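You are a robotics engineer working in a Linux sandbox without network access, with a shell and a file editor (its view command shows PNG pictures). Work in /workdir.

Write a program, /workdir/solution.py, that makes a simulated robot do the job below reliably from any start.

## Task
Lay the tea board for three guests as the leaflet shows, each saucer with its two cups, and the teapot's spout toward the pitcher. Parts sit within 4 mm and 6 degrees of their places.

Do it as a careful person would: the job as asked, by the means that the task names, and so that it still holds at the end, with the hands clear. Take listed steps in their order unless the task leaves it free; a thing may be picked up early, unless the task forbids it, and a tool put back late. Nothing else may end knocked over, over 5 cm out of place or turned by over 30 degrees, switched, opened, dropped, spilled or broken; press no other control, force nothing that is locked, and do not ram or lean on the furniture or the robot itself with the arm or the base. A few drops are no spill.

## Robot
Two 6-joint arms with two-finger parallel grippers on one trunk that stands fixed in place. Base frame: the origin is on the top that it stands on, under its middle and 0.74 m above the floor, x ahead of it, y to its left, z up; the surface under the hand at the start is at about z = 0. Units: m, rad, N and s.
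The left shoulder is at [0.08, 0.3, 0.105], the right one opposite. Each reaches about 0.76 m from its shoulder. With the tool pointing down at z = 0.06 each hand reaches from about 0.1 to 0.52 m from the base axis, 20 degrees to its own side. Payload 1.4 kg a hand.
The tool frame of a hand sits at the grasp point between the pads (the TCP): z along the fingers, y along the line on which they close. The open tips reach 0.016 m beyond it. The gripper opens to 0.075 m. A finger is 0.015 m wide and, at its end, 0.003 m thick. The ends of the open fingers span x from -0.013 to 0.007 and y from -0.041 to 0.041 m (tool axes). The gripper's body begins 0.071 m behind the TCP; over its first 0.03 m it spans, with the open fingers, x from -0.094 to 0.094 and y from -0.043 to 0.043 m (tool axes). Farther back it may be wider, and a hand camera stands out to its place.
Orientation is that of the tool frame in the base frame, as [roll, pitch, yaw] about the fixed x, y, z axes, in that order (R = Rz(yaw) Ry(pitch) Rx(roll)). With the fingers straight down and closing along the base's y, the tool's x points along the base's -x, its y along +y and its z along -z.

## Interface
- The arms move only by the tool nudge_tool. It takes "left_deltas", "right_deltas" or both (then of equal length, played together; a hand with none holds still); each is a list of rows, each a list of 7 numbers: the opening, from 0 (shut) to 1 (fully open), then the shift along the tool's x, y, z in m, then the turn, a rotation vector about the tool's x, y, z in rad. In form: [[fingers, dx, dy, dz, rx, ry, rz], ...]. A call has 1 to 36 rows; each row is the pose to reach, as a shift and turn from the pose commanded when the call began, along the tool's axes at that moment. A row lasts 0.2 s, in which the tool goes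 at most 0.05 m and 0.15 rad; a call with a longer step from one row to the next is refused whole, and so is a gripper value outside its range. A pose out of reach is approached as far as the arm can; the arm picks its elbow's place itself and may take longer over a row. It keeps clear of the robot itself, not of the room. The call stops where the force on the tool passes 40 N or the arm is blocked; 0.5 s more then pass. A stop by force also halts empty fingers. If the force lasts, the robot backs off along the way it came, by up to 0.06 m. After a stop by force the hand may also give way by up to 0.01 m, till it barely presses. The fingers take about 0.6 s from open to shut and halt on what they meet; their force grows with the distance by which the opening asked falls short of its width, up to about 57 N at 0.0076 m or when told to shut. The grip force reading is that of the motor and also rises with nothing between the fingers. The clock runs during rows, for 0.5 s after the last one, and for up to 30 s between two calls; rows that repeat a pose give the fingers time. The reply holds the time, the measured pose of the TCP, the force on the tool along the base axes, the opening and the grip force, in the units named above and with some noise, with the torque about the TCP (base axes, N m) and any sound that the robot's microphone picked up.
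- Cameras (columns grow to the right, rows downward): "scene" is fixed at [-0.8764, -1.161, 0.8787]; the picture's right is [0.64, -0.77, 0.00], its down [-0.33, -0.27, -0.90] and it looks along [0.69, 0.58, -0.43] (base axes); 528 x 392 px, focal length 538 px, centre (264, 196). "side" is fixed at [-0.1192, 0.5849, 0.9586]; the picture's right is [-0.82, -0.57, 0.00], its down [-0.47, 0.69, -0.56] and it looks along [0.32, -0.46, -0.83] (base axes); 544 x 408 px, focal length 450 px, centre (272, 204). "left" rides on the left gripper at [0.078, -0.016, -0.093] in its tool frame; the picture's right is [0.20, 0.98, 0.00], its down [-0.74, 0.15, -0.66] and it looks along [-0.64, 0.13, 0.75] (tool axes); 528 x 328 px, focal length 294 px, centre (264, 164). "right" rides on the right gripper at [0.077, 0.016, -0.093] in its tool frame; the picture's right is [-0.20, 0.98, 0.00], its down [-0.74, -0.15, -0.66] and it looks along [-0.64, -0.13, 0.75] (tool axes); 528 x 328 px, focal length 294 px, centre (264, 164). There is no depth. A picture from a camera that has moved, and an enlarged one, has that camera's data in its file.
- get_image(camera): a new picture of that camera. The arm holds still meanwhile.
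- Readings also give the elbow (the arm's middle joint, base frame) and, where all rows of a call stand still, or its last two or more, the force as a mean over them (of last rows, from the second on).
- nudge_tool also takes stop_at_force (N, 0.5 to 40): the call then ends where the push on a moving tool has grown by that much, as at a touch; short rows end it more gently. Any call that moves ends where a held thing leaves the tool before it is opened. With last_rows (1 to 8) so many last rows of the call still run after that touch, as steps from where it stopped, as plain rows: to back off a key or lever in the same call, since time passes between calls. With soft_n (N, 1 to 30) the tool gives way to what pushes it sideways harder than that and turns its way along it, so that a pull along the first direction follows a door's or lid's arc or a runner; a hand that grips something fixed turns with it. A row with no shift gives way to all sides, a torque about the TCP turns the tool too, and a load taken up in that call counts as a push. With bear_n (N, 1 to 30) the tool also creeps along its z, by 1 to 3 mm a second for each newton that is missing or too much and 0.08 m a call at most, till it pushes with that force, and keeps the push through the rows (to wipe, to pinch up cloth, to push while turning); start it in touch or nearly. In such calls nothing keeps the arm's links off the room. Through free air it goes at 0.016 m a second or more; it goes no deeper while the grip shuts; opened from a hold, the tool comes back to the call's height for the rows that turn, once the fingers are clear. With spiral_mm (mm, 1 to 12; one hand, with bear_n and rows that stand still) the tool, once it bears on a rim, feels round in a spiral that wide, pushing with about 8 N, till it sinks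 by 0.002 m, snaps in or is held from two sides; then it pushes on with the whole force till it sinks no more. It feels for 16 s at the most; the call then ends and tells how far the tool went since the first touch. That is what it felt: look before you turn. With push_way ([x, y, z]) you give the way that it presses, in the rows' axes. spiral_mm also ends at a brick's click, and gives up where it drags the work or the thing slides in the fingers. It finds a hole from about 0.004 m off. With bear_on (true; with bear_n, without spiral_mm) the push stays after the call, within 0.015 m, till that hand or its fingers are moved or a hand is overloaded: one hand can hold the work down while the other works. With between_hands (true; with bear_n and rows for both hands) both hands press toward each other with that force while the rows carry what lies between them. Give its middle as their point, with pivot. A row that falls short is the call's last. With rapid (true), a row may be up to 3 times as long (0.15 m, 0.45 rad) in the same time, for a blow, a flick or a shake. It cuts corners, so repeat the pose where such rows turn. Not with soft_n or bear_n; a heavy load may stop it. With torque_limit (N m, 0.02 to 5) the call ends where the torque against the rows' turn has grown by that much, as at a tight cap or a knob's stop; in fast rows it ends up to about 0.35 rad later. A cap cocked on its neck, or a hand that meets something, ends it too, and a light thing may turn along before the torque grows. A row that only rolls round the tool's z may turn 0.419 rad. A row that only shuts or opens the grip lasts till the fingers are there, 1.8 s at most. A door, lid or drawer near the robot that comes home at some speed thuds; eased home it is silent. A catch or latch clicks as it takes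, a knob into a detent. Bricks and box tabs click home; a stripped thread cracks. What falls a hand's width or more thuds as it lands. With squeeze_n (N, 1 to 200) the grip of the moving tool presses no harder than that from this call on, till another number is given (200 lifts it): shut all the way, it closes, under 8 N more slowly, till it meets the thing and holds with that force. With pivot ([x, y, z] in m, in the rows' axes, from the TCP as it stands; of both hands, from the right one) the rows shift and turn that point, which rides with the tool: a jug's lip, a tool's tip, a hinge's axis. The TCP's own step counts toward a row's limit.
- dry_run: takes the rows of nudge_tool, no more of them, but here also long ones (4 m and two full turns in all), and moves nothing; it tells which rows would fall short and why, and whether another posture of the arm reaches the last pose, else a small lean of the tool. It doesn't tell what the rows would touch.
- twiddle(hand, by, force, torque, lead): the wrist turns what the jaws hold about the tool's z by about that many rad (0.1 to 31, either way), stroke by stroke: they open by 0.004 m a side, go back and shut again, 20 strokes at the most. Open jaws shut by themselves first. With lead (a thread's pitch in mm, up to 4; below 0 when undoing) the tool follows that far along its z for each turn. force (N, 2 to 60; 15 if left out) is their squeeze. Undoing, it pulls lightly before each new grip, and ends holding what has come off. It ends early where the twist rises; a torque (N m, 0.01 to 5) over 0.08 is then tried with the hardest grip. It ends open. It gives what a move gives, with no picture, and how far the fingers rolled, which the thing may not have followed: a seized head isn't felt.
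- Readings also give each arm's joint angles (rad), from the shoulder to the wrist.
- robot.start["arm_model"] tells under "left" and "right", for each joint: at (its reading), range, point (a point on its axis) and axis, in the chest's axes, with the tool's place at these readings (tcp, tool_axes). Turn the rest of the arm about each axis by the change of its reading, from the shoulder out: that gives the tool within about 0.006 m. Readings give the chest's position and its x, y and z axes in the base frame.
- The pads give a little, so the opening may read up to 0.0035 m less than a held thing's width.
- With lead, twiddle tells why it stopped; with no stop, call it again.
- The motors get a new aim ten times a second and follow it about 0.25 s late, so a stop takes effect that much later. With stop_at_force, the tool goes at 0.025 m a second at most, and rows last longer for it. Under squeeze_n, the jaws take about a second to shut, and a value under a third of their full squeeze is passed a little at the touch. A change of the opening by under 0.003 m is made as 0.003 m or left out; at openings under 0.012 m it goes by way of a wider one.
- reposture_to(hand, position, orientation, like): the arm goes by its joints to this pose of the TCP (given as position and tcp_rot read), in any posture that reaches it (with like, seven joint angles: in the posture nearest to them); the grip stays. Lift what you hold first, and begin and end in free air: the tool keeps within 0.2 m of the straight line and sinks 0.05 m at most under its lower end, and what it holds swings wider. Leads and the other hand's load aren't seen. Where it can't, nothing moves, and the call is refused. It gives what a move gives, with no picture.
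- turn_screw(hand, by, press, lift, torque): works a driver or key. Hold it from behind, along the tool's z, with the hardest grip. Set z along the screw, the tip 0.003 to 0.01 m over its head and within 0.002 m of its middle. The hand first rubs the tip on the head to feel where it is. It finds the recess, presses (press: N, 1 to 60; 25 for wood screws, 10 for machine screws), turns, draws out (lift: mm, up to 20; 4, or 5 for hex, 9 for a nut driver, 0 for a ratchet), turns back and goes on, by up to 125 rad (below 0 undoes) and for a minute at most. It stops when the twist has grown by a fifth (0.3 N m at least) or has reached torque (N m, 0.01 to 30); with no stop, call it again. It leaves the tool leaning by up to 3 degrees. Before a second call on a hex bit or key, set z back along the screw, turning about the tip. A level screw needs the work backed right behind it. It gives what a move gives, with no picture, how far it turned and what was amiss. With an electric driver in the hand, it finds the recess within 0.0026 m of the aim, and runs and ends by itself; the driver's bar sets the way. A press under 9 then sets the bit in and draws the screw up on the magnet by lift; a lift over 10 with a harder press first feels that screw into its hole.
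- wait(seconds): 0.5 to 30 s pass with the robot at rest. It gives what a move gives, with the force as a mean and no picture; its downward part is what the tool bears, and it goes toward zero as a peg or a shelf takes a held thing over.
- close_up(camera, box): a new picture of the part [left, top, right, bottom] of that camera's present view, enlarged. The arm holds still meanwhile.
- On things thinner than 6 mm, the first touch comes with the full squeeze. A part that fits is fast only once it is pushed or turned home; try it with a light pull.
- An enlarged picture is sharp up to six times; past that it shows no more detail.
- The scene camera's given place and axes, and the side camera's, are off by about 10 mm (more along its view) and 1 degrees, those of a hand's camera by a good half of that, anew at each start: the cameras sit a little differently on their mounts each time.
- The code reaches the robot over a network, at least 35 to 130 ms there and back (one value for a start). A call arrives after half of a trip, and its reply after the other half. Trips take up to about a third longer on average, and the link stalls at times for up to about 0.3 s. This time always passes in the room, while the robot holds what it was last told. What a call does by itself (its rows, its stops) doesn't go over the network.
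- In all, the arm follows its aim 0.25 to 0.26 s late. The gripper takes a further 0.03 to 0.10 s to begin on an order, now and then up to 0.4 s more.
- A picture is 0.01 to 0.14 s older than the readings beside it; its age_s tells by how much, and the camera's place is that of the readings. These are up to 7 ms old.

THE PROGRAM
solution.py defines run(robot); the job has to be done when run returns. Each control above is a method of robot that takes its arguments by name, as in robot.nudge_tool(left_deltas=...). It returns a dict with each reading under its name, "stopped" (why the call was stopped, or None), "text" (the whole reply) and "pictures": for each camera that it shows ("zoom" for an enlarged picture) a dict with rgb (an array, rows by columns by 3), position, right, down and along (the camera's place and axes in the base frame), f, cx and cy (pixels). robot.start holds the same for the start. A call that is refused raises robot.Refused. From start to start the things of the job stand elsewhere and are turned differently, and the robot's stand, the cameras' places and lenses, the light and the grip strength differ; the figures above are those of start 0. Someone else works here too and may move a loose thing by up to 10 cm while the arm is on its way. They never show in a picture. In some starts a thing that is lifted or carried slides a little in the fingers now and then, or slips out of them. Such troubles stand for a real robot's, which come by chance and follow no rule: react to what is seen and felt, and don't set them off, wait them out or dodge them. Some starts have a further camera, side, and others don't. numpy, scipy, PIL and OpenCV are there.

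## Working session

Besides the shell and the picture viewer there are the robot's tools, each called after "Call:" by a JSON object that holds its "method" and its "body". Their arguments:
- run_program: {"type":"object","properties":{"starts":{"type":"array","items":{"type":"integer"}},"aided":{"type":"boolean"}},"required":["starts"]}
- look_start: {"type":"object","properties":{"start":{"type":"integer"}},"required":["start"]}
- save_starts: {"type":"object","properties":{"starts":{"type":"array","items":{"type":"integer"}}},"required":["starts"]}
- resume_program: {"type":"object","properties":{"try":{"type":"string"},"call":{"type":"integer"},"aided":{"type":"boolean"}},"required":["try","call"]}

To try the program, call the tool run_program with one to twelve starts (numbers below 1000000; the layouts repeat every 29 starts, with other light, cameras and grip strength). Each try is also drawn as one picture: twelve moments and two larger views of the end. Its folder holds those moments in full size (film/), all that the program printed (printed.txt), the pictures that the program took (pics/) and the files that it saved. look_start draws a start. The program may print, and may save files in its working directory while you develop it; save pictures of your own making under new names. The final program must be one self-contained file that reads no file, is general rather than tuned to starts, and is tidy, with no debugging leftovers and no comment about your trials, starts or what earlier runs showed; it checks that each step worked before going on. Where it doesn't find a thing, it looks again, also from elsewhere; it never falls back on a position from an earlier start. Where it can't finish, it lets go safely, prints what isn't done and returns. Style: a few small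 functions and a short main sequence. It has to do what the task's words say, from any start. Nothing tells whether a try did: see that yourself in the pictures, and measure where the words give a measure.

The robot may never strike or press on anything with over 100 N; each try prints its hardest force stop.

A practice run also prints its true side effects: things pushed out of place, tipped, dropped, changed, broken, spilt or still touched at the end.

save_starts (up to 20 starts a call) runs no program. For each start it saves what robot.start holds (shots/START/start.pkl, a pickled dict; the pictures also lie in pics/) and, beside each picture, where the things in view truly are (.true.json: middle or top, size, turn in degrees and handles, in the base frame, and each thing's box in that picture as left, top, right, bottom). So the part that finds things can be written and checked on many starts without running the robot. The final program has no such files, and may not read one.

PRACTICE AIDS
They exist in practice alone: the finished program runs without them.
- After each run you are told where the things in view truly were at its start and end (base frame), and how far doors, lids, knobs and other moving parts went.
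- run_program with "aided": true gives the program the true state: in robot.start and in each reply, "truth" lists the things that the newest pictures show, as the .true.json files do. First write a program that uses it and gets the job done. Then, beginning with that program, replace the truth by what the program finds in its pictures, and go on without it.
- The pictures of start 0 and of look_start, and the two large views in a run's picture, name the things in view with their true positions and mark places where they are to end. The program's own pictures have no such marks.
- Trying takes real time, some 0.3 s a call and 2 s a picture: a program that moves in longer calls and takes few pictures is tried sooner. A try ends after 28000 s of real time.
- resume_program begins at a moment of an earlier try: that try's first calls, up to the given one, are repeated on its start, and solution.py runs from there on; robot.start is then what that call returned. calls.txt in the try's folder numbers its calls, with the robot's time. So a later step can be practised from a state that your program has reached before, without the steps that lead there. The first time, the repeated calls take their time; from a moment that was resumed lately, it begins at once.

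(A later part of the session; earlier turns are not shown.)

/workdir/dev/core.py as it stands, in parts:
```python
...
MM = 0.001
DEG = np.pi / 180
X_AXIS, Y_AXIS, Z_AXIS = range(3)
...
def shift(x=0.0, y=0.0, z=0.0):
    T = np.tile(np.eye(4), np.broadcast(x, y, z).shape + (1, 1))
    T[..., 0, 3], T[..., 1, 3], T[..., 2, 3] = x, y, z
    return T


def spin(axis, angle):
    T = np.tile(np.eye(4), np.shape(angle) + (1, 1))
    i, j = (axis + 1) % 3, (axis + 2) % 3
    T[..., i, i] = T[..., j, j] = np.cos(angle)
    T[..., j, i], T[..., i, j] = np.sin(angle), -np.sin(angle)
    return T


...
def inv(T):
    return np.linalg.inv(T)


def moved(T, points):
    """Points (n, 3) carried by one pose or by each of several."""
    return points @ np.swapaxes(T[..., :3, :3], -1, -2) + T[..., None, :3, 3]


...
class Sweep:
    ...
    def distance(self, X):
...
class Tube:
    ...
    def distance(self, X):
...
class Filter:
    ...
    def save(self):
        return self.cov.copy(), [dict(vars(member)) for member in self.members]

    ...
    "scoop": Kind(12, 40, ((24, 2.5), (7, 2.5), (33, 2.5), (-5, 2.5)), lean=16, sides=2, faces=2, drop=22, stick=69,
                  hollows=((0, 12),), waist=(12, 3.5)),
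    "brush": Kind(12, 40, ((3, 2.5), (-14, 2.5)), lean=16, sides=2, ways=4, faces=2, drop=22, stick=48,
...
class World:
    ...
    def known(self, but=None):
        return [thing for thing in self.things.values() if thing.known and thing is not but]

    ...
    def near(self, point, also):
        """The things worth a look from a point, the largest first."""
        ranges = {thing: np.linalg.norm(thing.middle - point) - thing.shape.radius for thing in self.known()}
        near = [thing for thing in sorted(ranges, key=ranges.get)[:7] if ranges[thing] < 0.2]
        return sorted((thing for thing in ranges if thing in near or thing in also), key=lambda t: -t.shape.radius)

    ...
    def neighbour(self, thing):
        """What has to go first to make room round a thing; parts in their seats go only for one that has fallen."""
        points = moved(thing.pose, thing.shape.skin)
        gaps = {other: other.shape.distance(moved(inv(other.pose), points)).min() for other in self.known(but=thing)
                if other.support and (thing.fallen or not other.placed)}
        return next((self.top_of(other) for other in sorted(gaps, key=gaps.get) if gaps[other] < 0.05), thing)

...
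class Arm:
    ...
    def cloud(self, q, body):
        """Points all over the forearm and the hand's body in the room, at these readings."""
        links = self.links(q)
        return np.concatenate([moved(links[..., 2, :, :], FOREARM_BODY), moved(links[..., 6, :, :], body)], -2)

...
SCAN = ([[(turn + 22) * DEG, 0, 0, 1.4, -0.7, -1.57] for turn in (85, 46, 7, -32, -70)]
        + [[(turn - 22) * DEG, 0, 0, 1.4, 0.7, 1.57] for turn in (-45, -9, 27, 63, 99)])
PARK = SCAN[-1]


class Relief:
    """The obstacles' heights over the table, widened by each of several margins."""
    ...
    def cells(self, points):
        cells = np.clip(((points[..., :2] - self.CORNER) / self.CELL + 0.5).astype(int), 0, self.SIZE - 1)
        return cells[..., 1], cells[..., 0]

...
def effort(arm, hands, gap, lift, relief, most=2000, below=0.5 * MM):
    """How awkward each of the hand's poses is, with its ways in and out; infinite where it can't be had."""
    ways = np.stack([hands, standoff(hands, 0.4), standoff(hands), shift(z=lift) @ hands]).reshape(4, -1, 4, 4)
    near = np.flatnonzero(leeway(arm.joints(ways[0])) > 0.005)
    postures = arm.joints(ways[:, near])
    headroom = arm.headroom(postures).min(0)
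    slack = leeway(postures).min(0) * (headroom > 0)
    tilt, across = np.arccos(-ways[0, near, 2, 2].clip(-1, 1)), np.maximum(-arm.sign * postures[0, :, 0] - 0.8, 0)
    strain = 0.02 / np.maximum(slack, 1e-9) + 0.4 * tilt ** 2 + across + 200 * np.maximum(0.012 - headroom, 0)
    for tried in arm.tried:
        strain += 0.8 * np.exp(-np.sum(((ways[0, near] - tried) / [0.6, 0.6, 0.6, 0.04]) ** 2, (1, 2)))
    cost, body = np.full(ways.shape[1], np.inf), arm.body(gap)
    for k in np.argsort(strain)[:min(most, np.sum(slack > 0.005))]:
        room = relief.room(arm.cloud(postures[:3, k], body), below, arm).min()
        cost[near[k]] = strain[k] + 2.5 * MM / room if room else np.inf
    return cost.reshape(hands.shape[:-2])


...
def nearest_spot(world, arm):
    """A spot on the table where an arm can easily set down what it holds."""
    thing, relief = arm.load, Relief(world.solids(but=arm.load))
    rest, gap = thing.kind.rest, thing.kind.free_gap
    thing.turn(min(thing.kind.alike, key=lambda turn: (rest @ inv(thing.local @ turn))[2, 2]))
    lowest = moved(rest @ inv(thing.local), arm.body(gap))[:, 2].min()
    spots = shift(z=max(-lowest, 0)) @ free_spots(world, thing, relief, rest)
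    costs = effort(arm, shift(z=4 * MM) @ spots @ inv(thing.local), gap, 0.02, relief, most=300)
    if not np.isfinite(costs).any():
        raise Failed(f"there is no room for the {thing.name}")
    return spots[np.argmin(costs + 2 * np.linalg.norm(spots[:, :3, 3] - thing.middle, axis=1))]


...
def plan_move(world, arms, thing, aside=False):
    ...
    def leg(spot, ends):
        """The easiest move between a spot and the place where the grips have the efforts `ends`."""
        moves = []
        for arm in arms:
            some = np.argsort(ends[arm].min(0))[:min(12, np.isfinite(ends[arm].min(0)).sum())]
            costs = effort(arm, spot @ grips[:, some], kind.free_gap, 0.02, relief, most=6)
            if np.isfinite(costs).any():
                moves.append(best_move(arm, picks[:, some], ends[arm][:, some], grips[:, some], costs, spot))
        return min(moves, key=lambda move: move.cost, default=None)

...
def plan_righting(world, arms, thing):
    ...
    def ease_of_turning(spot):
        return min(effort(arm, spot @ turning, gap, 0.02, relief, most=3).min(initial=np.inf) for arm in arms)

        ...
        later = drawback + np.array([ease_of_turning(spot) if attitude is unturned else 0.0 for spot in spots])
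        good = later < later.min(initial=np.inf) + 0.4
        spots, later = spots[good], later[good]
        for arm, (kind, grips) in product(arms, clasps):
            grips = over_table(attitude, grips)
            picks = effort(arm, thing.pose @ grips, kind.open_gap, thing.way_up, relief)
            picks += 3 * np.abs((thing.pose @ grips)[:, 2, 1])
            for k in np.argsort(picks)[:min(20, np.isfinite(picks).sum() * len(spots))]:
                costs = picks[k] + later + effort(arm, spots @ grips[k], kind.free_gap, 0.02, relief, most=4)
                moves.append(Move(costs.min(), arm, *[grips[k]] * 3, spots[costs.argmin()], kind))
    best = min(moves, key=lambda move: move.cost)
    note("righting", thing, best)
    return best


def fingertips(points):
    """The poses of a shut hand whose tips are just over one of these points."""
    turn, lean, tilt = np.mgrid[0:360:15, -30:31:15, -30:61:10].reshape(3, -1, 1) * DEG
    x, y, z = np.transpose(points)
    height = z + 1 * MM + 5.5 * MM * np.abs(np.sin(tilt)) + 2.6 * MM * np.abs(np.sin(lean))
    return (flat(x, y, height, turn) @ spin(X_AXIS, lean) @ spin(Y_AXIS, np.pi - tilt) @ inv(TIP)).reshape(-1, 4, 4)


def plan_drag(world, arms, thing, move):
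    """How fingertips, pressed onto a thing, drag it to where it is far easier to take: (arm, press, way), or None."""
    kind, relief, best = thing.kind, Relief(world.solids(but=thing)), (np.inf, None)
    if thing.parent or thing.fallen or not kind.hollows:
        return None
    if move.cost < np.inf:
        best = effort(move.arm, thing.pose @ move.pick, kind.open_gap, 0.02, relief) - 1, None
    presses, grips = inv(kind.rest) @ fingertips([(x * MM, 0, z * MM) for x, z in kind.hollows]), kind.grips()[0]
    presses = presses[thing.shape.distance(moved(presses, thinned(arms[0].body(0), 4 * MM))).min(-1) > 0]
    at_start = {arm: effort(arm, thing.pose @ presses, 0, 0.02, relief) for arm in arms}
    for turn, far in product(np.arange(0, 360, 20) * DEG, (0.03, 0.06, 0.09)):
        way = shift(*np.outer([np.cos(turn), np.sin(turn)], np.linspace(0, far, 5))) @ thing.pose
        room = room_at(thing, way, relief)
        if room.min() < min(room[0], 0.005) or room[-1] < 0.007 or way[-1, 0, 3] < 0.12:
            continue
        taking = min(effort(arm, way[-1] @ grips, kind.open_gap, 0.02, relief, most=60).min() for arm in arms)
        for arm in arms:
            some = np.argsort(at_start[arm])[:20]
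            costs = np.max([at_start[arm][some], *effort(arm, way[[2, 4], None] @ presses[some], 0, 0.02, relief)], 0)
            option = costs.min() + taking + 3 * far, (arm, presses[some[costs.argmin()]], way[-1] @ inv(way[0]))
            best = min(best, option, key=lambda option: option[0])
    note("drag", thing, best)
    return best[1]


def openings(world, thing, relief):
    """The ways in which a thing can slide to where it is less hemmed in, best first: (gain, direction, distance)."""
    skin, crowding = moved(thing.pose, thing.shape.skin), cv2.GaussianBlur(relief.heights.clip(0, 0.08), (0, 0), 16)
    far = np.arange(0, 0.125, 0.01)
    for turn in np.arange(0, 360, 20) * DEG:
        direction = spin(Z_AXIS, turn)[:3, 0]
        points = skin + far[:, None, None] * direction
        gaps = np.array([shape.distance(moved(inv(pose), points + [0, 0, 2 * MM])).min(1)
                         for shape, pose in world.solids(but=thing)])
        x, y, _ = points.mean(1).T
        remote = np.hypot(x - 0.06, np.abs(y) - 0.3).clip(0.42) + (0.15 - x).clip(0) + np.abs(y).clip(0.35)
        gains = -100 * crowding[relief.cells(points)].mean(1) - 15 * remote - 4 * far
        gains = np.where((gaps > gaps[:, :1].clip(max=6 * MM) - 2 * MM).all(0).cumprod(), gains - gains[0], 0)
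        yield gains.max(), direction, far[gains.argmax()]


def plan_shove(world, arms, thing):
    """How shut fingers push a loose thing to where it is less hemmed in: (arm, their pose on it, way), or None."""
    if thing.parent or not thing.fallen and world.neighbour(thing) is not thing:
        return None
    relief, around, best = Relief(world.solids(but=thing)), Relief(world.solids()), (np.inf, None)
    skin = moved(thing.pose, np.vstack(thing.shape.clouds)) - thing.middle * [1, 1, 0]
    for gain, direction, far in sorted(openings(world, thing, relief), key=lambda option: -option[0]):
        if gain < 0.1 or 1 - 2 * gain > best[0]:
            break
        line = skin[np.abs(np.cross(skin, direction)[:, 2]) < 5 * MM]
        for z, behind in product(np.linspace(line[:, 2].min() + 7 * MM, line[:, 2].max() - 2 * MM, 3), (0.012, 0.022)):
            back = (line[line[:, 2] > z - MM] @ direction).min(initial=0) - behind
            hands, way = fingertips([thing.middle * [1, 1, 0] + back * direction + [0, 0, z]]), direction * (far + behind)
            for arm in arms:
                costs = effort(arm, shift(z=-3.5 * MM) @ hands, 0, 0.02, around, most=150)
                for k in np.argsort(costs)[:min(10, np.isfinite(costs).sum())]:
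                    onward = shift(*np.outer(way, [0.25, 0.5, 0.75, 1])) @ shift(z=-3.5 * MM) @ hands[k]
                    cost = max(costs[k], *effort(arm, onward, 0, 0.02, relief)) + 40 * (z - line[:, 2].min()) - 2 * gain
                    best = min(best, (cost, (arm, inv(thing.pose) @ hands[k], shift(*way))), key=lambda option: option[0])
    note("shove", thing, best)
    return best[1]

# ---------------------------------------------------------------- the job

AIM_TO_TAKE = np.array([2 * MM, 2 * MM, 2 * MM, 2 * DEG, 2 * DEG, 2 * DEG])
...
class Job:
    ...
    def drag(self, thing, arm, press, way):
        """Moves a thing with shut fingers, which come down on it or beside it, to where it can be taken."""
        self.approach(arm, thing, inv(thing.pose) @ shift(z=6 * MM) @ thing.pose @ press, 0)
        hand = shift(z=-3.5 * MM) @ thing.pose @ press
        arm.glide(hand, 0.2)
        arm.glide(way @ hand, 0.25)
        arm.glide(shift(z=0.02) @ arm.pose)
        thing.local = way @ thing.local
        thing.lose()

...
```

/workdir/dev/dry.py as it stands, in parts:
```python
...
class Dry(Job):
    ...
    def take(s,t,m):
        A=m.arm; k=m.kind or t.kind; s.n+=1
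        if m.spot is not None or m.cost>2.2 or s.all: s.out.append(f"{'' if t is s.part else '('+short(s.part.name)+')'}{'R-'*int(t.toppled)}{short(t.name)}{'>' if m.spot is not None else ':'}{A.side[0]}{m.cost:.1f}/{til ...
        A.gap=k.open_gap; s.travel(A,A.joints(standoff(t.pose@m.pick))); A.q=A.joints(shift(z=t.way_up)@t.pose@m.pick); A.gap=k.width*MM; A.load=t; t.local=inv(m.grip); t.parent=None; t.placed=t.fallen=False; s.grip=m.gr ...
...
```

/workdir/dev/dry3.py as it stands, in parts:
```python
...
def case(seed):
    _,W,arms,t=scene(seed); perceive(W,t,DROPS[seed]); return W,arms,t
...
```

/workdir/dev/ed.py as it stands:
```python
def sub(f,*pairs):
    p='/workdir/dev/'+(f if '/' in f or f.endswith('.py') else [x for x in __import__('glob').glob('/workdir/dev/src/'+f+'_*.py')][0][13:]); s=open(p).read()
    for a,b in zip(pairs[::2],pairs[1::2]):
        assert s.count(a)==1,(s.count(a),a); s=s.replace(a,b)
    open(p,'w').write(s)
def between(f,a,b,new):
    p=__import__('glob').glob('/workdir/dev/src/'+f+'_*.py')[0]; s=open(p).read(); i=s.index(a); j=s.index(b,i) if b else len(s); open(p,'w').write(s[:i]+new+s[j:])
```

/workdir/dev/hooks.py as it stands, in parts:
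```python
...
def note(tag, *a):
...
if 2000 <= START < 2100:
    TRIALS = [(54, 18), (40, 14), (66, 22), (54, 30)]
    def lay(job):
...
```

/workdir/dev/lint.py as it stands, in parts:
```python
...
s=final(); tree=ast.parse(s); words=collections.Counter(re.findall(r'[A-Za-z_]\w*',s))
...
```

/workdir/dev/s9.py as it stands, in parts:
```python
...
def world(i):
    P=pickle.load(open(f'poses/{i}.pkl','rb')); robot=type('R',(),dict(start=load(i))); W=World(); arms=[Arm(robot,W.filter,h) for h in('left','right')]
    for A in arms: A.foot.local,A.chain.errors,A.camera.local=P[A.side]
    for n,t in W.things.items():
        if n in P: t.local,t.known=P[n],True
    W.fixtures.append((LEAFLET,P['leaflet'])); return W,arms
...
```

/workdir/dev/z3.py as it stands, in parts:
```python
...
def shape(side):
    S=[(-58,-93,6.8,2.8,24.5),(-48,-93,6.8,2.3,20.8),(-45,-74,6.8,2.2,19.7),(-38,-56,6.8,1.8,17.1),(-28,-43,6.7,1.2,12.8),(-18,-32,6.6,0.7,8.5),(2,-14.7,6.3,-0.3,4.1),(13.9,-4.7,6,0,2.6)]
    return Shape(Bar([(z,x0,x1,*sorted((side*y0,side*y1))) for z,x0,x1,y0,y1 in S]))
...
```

```bash
cd /workdir/dev; export OMP_NUM_THREADS=1 OPENBLAS_NUM_THREADS=1; python - <<'EOF'
from ed import *
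sub('p6','waist=(12, 3.5)','waist=(12, 2)')
sub('p8','''    """How awkward each of the hand's poses is, with its ways in and out; infinite where it can't be had."""''','''    """How awkward each of the hand's poses is, with its ways in and out; infinite where it can't be had.

    The poses are tried for room, the easiest first, until `most` have some."""''',
'''    for k in np.argsort(strain)[:min(most, np.sum(slack > 0.005))]:
        room = relief.room(arm.cloud(postures[:3, k], body), below, arm).min()
        cost[near[k]] = strain[k] + 2.5 * MM / room if room else np.inf
''','''    for k in np.argsort(strain)[:np.sum(slack > 0.005)]:
        if room := relief.room(arm.cloud(postures[:3, k], body), below, arm).min():
            cost[near[k]], most = strain[k] + 2.5 * MM / room, most - 1
        if not most:
            break
''','0.02, relief, most=6)','0.02, relief, most=4)','relief, most=300)','relief, most=200)','0.02, relief, most=3).min','0.02, relief, most=2).min','kind.free_gap, 0.02, relief, most=4)\n                moves','kind.free_gap, 0.02, relief, most=3)\n                moves','relief, most=60)','relief, most=20)','around, most=150)','around, most=10)')
between('p8','def openings(',None,'''def openings(world, thing, relief):
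    """How a thing can slide to where it is less hemmed in: (gain, direction, distance). Loose things give way."""
    skin, crowding = moved(thing.pose, thing.shape.skin), cv2.GaussianBlur(relief.heights.clip(0, 0.08), (0, 0), 16)
    others, far = world.known(but=thing), np.arange(0, 0.125, 0.01)
    solids = world.fixtures + [(other.shape, other.pose) for other in others]
    tolls = [np.inf] * len(world.fixtures) + [0.25 if other.support and not other.parent else np.inf for other in others]
    for direction in spin(Z_AXIS, np.arange(0, 360, 20) * DEG)[:, :3, 0]:
        points = skin + far[:, None, None] * direction
        gaps = np.array([shape.distance(moved(inv(pose), points + [0, 0, 2 * MM])).min(1) for shape, pose in solids]).T
        met = np.maximum.accumulate(gaps < gaps[0].clip(max=6 * MM) - 2 * MM)
        x, y, _ = points.mean(1).T
        remote = np.hypot(x - 0.06, np.abs(y) - 0.3).clip(0.42) + (0.15 - x).clip(0) + np.abs(y).clip(0.35)
        costs = 100 * crowding[relief.cells(points)].mean(1) + 15 * remote + 4 * far + np.where(met, tolls, 0).sum(1)
        yield costs[0] - costs.min(), direction, far[costs.argmin()]


def plan_shove(world, arms, thing):
    """How shut fingers push a loose thing to where it is less hemmed in: (arm, their pose on it, way), or None."""
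    if thing.parent or not thing.fallen and world.neighbour(thing) is not thing:
        return None
    relief, around, best = Relief(world.solids(but=thing)), Relief(world.solids()), (np.inf, None)
    foot = thing.middle * [1, 1, 0]
    skin = moved(thing.pose, np.vstack(thing.shape.clouds)) - foot
    for gain, direction, far in sorted(openings(world, thing, relief), key=lambda option: -option[0]):
        if gain < 0.1 or 1 - 2 * gain > best[0]:
            break
        section = skin[np.abs(np.cross(skin, direction)[:, 2]) < 5 * MM]
        low, high = section[:, 2].min(), section[:, 2].max()
        for z, behind, arm in product(np.linspace(low + 3 * MM, high - 6 * MM, 3), (0.012, 0.022), arms):
            back = (section[section[:, 2] > z] @ direction).min(initial=0) - behind
            hands, way = fingertips([foot + back * direction + [0, 0, z]]), direction * (far + behind)
            costs = effort(arm, hands, 0, 0.02, around, most=10)
            for k in np.flatnonzero(np.isfinite(costs)):
                onward = effort(arm, shift(*np.outer(way, [0.25, 0.5, 0.75, 1])) @ hands[k], 0, 0.02, relief)
                shove = arm, inv(thing.pose) @ shift(z=PRESS) @ hands[k], shift(*way)
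                best = min(best, (max(costs[k], *onward) + 40 * (z - low) - 2 * gain, shove), key=lambda o: o[0])
    note("shove", thing, best)
    return best[1]

''')
sub('p8','PARK = SCAN[-1]\n','PARK = SCAN[-1]\nPRESS = 3.5 * MM\n')
sub('p9','shift(z=-3.5 * MM) @ thing.pose @ press','shift(z=-PRESS) @ thing.pose @ press')
EOF
python mk.py hooks.py; time python dry3.py 21 482 561 109 388 | cut -c1-200; git -C /workdir status 2>/dev/null | head -1; (python dry.py 0 1 2 3 > o1.txt & (cd /tmp; rm -rf old; mkdir old; cd old; cat /workdir/dev/mk.py); wait); cat o1.txt
```

```text
FAIL 21 teapot [127. -82.  46.] 91deg low5 4 s !no hand can [0] !no hand can
FAIL 482 block [138. -16.  23.] 108deg low0 3 s !no hand can [0] !no hand can
FAIL 561 green saucer [ 25. 225.  29.] 37deg low0 3 s !no hand can [0] !no hand can
FAIL 109 white aroma cup [146. 118.  15.] 89deg low-0 5 s SHOVE wac l [-16. -28.   0.] [89] !no hand can [90] !no hand can
FAIL 388 scoop [135. 164.   6.] 180deg low-0 27 s R-scoop>l5.1/50,50 [180] R-scoop>l4.2/10,10 [180] R-scoop>l4.5/0,0 [180] R-scoop>l4.2/0,0 [180] R-scoop>l4.4/0,0 [180] R-scoop>l4.3/0,0 [180] R-scoop>
import glob,sys,re
def source(*extra): return ''.join(open(f).read() for f in sorted(glob.glob('/workdir/dev/src/p*.py'))+['/workdir/dev/'+e for e in extra]).rstrip()+'\n'
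def final():
    s=re.sub(r'(?m)^ *note\(.*\)\n','',source())
    return s.replace("    best = min(moves, key=lambda move: move.cost)\n    return best\n","    return min(moves, key=lambda move: move.cost)\n")
if __name__=='__main__':
    open('/workdir/dev/core.py','w').write(source())
    if sys.argv[1:]==['final']: open('/workdir/solution.py','w').write(final())
    elif len(sys.argv)>1: open('/workdir/solution.py','w').write(source(*sys.argv[1:]))
0 64 s 23 pitcher>r2.9/40,40 block>r3.1/15,15 scoop>r4.0/35,35 scoop:r2.2/-25,65 brush>r4.2/15,15 brush:r2.4/-20,70 | views [3, 3]
1 56 s 21 scoop>r3.4/-20,-20 ws>r3.1/5,5 | views [5, 4]
2 55 s 20 brush>r3.9/35,35 | views [4, 5]
3 62 s 22 grate>r2.4/20,20 scoop>l3.3/5,5 brush>l3.0/0,0 ws:l4.2/5,5 | views [4, 4]
real	0m41.426s
user	0m40.818s
sys	0m0.594s
```

```bash
cd /workdir/dev; export OMP_NUM_THREADS=1 OPENBLAS_NUM_THREADS=1; python - <<'EOF'
from dry3 import *; import dry
from PIL import Image
core.note=lambda *a:0; ims=[]
for seed in (21,482,561,109):
    W,arms,t=case(seed); relief=Relief(W.solids(but=t))
    print(seed,t.name,t.middle*1e3,W.neighbour(t).name,[(f'{g:.1f}',round(np.arctan2(d[1],d[0])/DEG),round(f*1e3)) for g,d,f in openings(W,t,relief) if g>.05])
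    h=Relief(W.solids()).heights; im=np.dstack([h,relief.heights,relief.heights]); i,j=relief.cells(t.middle); im=(im[i-80:i+80,j-80:j+80][::-1].clip(0,.12)/.12)**.5*255; ims.append(cv2.resize(im.astype('u1'),None,fx=2.4,fy=2.4,interpolation=0))
Image.fromarray(np.hstack(ims)).save('a.png')
EOF
```

```text
21 teapot [495. 129.  47.] brush []
482 block [458.  29.  23.] scoop []
561 green saucer [412. 520.  29.] green tasting cup []
109 white aroma cup [522. -80.  15.] scoop [('0.1', 120, 20), ('0.1', 140, 10), ('0.1', 160, 10), ('0.1', 180, 10), ('0.1', -160, 10), ('0.1', -140, 10), ('0.2', -120, 20), ('0.1', -100, 50)]
```

View /workdir/dev/a.png

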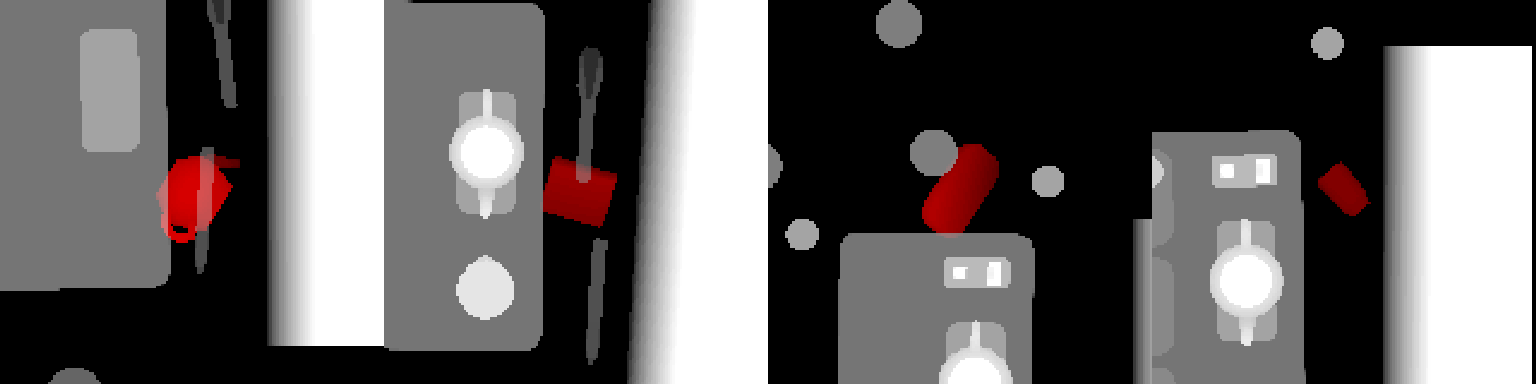

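```bash
cd /workdir/dev; export OMP_NUM_THREADS=1 OPENBLAS_NUM_THREADS=1; python - <<'EOF'
from ed import *
between('p8','def openings(','def plan_shove','''def openings(world, thing, relief):
    """How a thing can slide toward open table: (gain, direction, distance). Loose things in its way give."""
    skin, crowding = moved(thing.pose, thing.shape.skin), cv2.GaussianBlur(relief.heights.clip(0, 0.08), (0, 0), 16)
    havens = np.mgrid[0.15:0.44:0.02, -0.36:0.37:0.02].reshape(2, -1).T + [0, world.things["board"].pose[1, 3]]
    havens, far = havens[crowding[relief.cells(havens)] < 4 * MM], np.arange(0, 0.125, 0.01)
    tolls = [np.inf] * len(world.fixtures)
    tolls += [0.25 if other.support and not other.parent else np.inf for other in world.known(but=thing)]
    for direction in spin(Z_AXIS, np.arange(0, 360, 20) * DEG)[:, :3, 0]:
        points = skin + far[:, None, None] * direction
        gaps = np.transpose([shape.distance(moved(inv(pose), points + [0, 0, 2 * MM])).min(1)
                             for shape, pose in world.solids(but=thing)])
        met = np.maximum.accumulate(gaps < gaps[0].clip(max=6 * MM) - 2 * MM)
        remote = np.linalg.norm(points.mean(1)[:, None, :2] - havens, axis=-1).min(1)
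        costs = 70 * crowding[relief.cells(points)].mean(1) + 15 * remote + 3 * far + np.where(met, tolls, 0).sum(1)
        yield costs[0] - costs.min(), direction, far[costs.argmin()]


''')
EOF
python mk.py hooks.py; F=$(grep FAIL base3.txt | grep -v "scoop.*1[78].deg" | cut -d' ' -f2); (timeout 560 python dry3.py 0/2 $F > o1.txt & timeout 560 python dry3.py 1/2 $F > o2.txt; wait); cat o1.txt o2.txt | cut -c1-220
```

```text
ok 84 scoop [ 89. 101.  48.] 43deg low1 3 s R-scoop>l7.1/-10,-14 [0] scoop>r3.2/5,5 scoop:l2.1/-35,55
ok 192 teapot [132. -64.  37.] 82deg low0 14 s SHOVE teapot r [  21. -120.    0.] [93] SHOVE teapot r [-56. -97.   0.] [93] (teapot)brush>r3.3/15,15 !no hand can [0] teapot>r2.8/10,10 teapot:r1.5/30,30
ok 27 scoop [109. 168.  15.] 83deg low0 6 s SHOVE scoop l [-71. 123.   0.] [92] SHOVE scoop l [-68. -25.   0.] [90] R-scoop>l4.6/3,5 [0] scoop>r3.1/5,5 scoop:r2.1/-35,55
ok 109 white aroma cup [146. 118.  15.] 89deg low-0 7 s SHOVE wac l [-21. 120.   0.] [89] SHOVE wac l [-86.  31.   0.] [89] R-wac>l2.2/49,-40 [0] wac:l1.2/35,35
ok 334 white saucer [-35. 135.  38.] 169deg low25 8 s SHOVE ws l [-25. 140.   0.] [151] SHOVE ws l [-21. 120.   0.] [180] R-ws>l8.2/10,10 [180] R-ws>l7.2/40,-68 [0] ws:l1.7/25,25
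ok 464 scoop [155. 152.   9.] 90deg low-0 4 s SHOVE scoop l [-51.  88.   0.] [90] R-scoop>l4.4/3,5 [0] scoop:l2.1/-25,65
ok 258 white saucer [-105.  166.   22.] 41deg low-0 13 s SHOVE ws l [-55.  46.   0.] [0] ws:l1.0/10,10
ok 369 scoop [ 86. 150.  33.] 91deg low22 19 s SHOVE scoop l [-6. 32.  0.] [100] SHOVE scoop l [-19. 110.   0.] [90] R-scoop>l4.2/7,5 [0] scoop>r3.3/5,5 scoop:l2.3/-35,55
ok 429 white saucer [-6. -7. 50.] 90deg low25 9 s SHOVE ws r [-132.    0.    0.] [90] R-ws>l5.0/0,0 [0] ws:l1.8/-30,-30
FAIL 489 white aroma cup [ -1. 111.  41.] 90deg low25 30 s (wac)scoop>r4.4/55,-35 (wac)brush>l2.6/55,-35 R-wac>l6.2/20,20 [89] R-wac>l2.3/39,-50 [0] scoop>l3.8/-5,-5 scoop>l3.2/10,10 scoop>l3.2/10,10 scoop>l3.2/10,10 sco
ok 561 green saucer [ 25. 225.  29.] 37deg low0 4 s SHOVE gs l [ 19. 110.   0.] [18] gs:l1.4/17,35
ok 122 scoop [ 44. 157.  70.] 90deg low9 2 s R-scoop>l7.3/-17,-29 [0] scoop:l1.9/-25,65
ok 21 teapot [127. -82.  46.] 91deg low5 8 s SHOVE teapot l [  25. -140.    0.] [48] R-teapot>r7.0/32,32 [49] R-teapot>l2.5/49,0 [0] teapot:l1.5/10,10
ok 107 blue saucer [-22.  15.  38.] 11deg low25 6 s SHOVE bs l [-32. -27.   0.] [13] bs:r1.6/37,35
ok 332 brush [111. -43.  25.] 28deg low0 7 s SHOVE brush l [ 55. -46.   0.] [0] brush>l3.5/0,0 brush:l1.8/-25,65
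ok 400 grate [ -96. -154.   22.] 30deg low0 14 s SHOVE grate l [-86. -31.   0.] [0] grate:l1.4/15,15
ok 482 block [138. -16.  23.] 108deg low0 6 s SHOVE block l [  25. -140.    0.] [133] R-block>r7.2/43,-32 [90] R-block>r5.4/0,0 [90] R-block>r2.1/-30,60 [0] block:r2.6/60,60
ok 353 white saucer [-10. 123.  51.] 46deg low26 8 s SHOVE ws r [-7. 41.  0.] [50] SHOVE ws l [-11.  19.   0.] [34] SHOVE ws l [-71. 123.   0.] [17] ws:l1.1/5,5
ok 371 green saucer [-89. 189.  19.] 30deg low-0 11 s SHOVE gs l [-16.  91.   0.] [0] gs:l1.1/-5,-5
ok 467 white saucer [ 32. 115.  50.] 114deg low26 17 s SHOVE ws l [62.  0.  0.] [114] SHOVE ws l [42.  0.  0.] [146] SHOVE ws l [-6. 32.  0.] [146] SHOVE ws l [26. 45.  0.] [163] SHOVE ws l [-93.  78.   0.] [180] R-ws>l7
ok 509 blue aroma cup [123. 180.  15.] 89deg low0 8 s SHOVE bac l [ 21. 120.   0.] [89] R-bac>l5.6/11,11 [89] R-bac>l2.3/-29,60 [0] bac:l1.0/20,20
```

```bash
cd /workdir/dev; export OMP_NUM_THREADS=1 OPENBLAS_NUM_THREADS=1; python - <<'EOF'
from ed import *
sub('dry.py',"A=m.arm; k=m.kind or t.kind; s.n+=1","A=m.arm; k=m.kind or t.kind; s.n+=1; A.tried.append(t.pose@m.pick)")
sub('hooks.py','TRIALS = [(54, 18), (40, 14), (66, 22), (54, 30)]','TRIALS = [(54, 18), (40, 14), (70, 25), (54, 34)]')
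EOF
python mk.py hooks.py; python dry3.py 489 | cut -c1-320; python lint.py
```

```text
ok 489 white aroma cup [ -1. 111.  41.] 90deg low25 14 s (wac)scoop>r4.4/55,-35 (wac)brush>l2.6/55,-35 R-wac>l6.2/20,20 [89] R-wac>l2.3/39,-50 [0] scoop>l3.8/-5,-5 scoop>l3.2/10,10 scoop>l3.2/-10,-10 scoop>l3.7/-15,-15 scoop:l2.2/-30,60 brush:l1.8/-35,55 wac:l0.9/-15,-15
2221 lines; note: 0
long 1710 121 return spots[apart & (room_at(thing, spots, relief) > 0.014) & (np.abs
big plan_route 31
big plan_move 32
unused def run
big track 31
attrs never read set()
```

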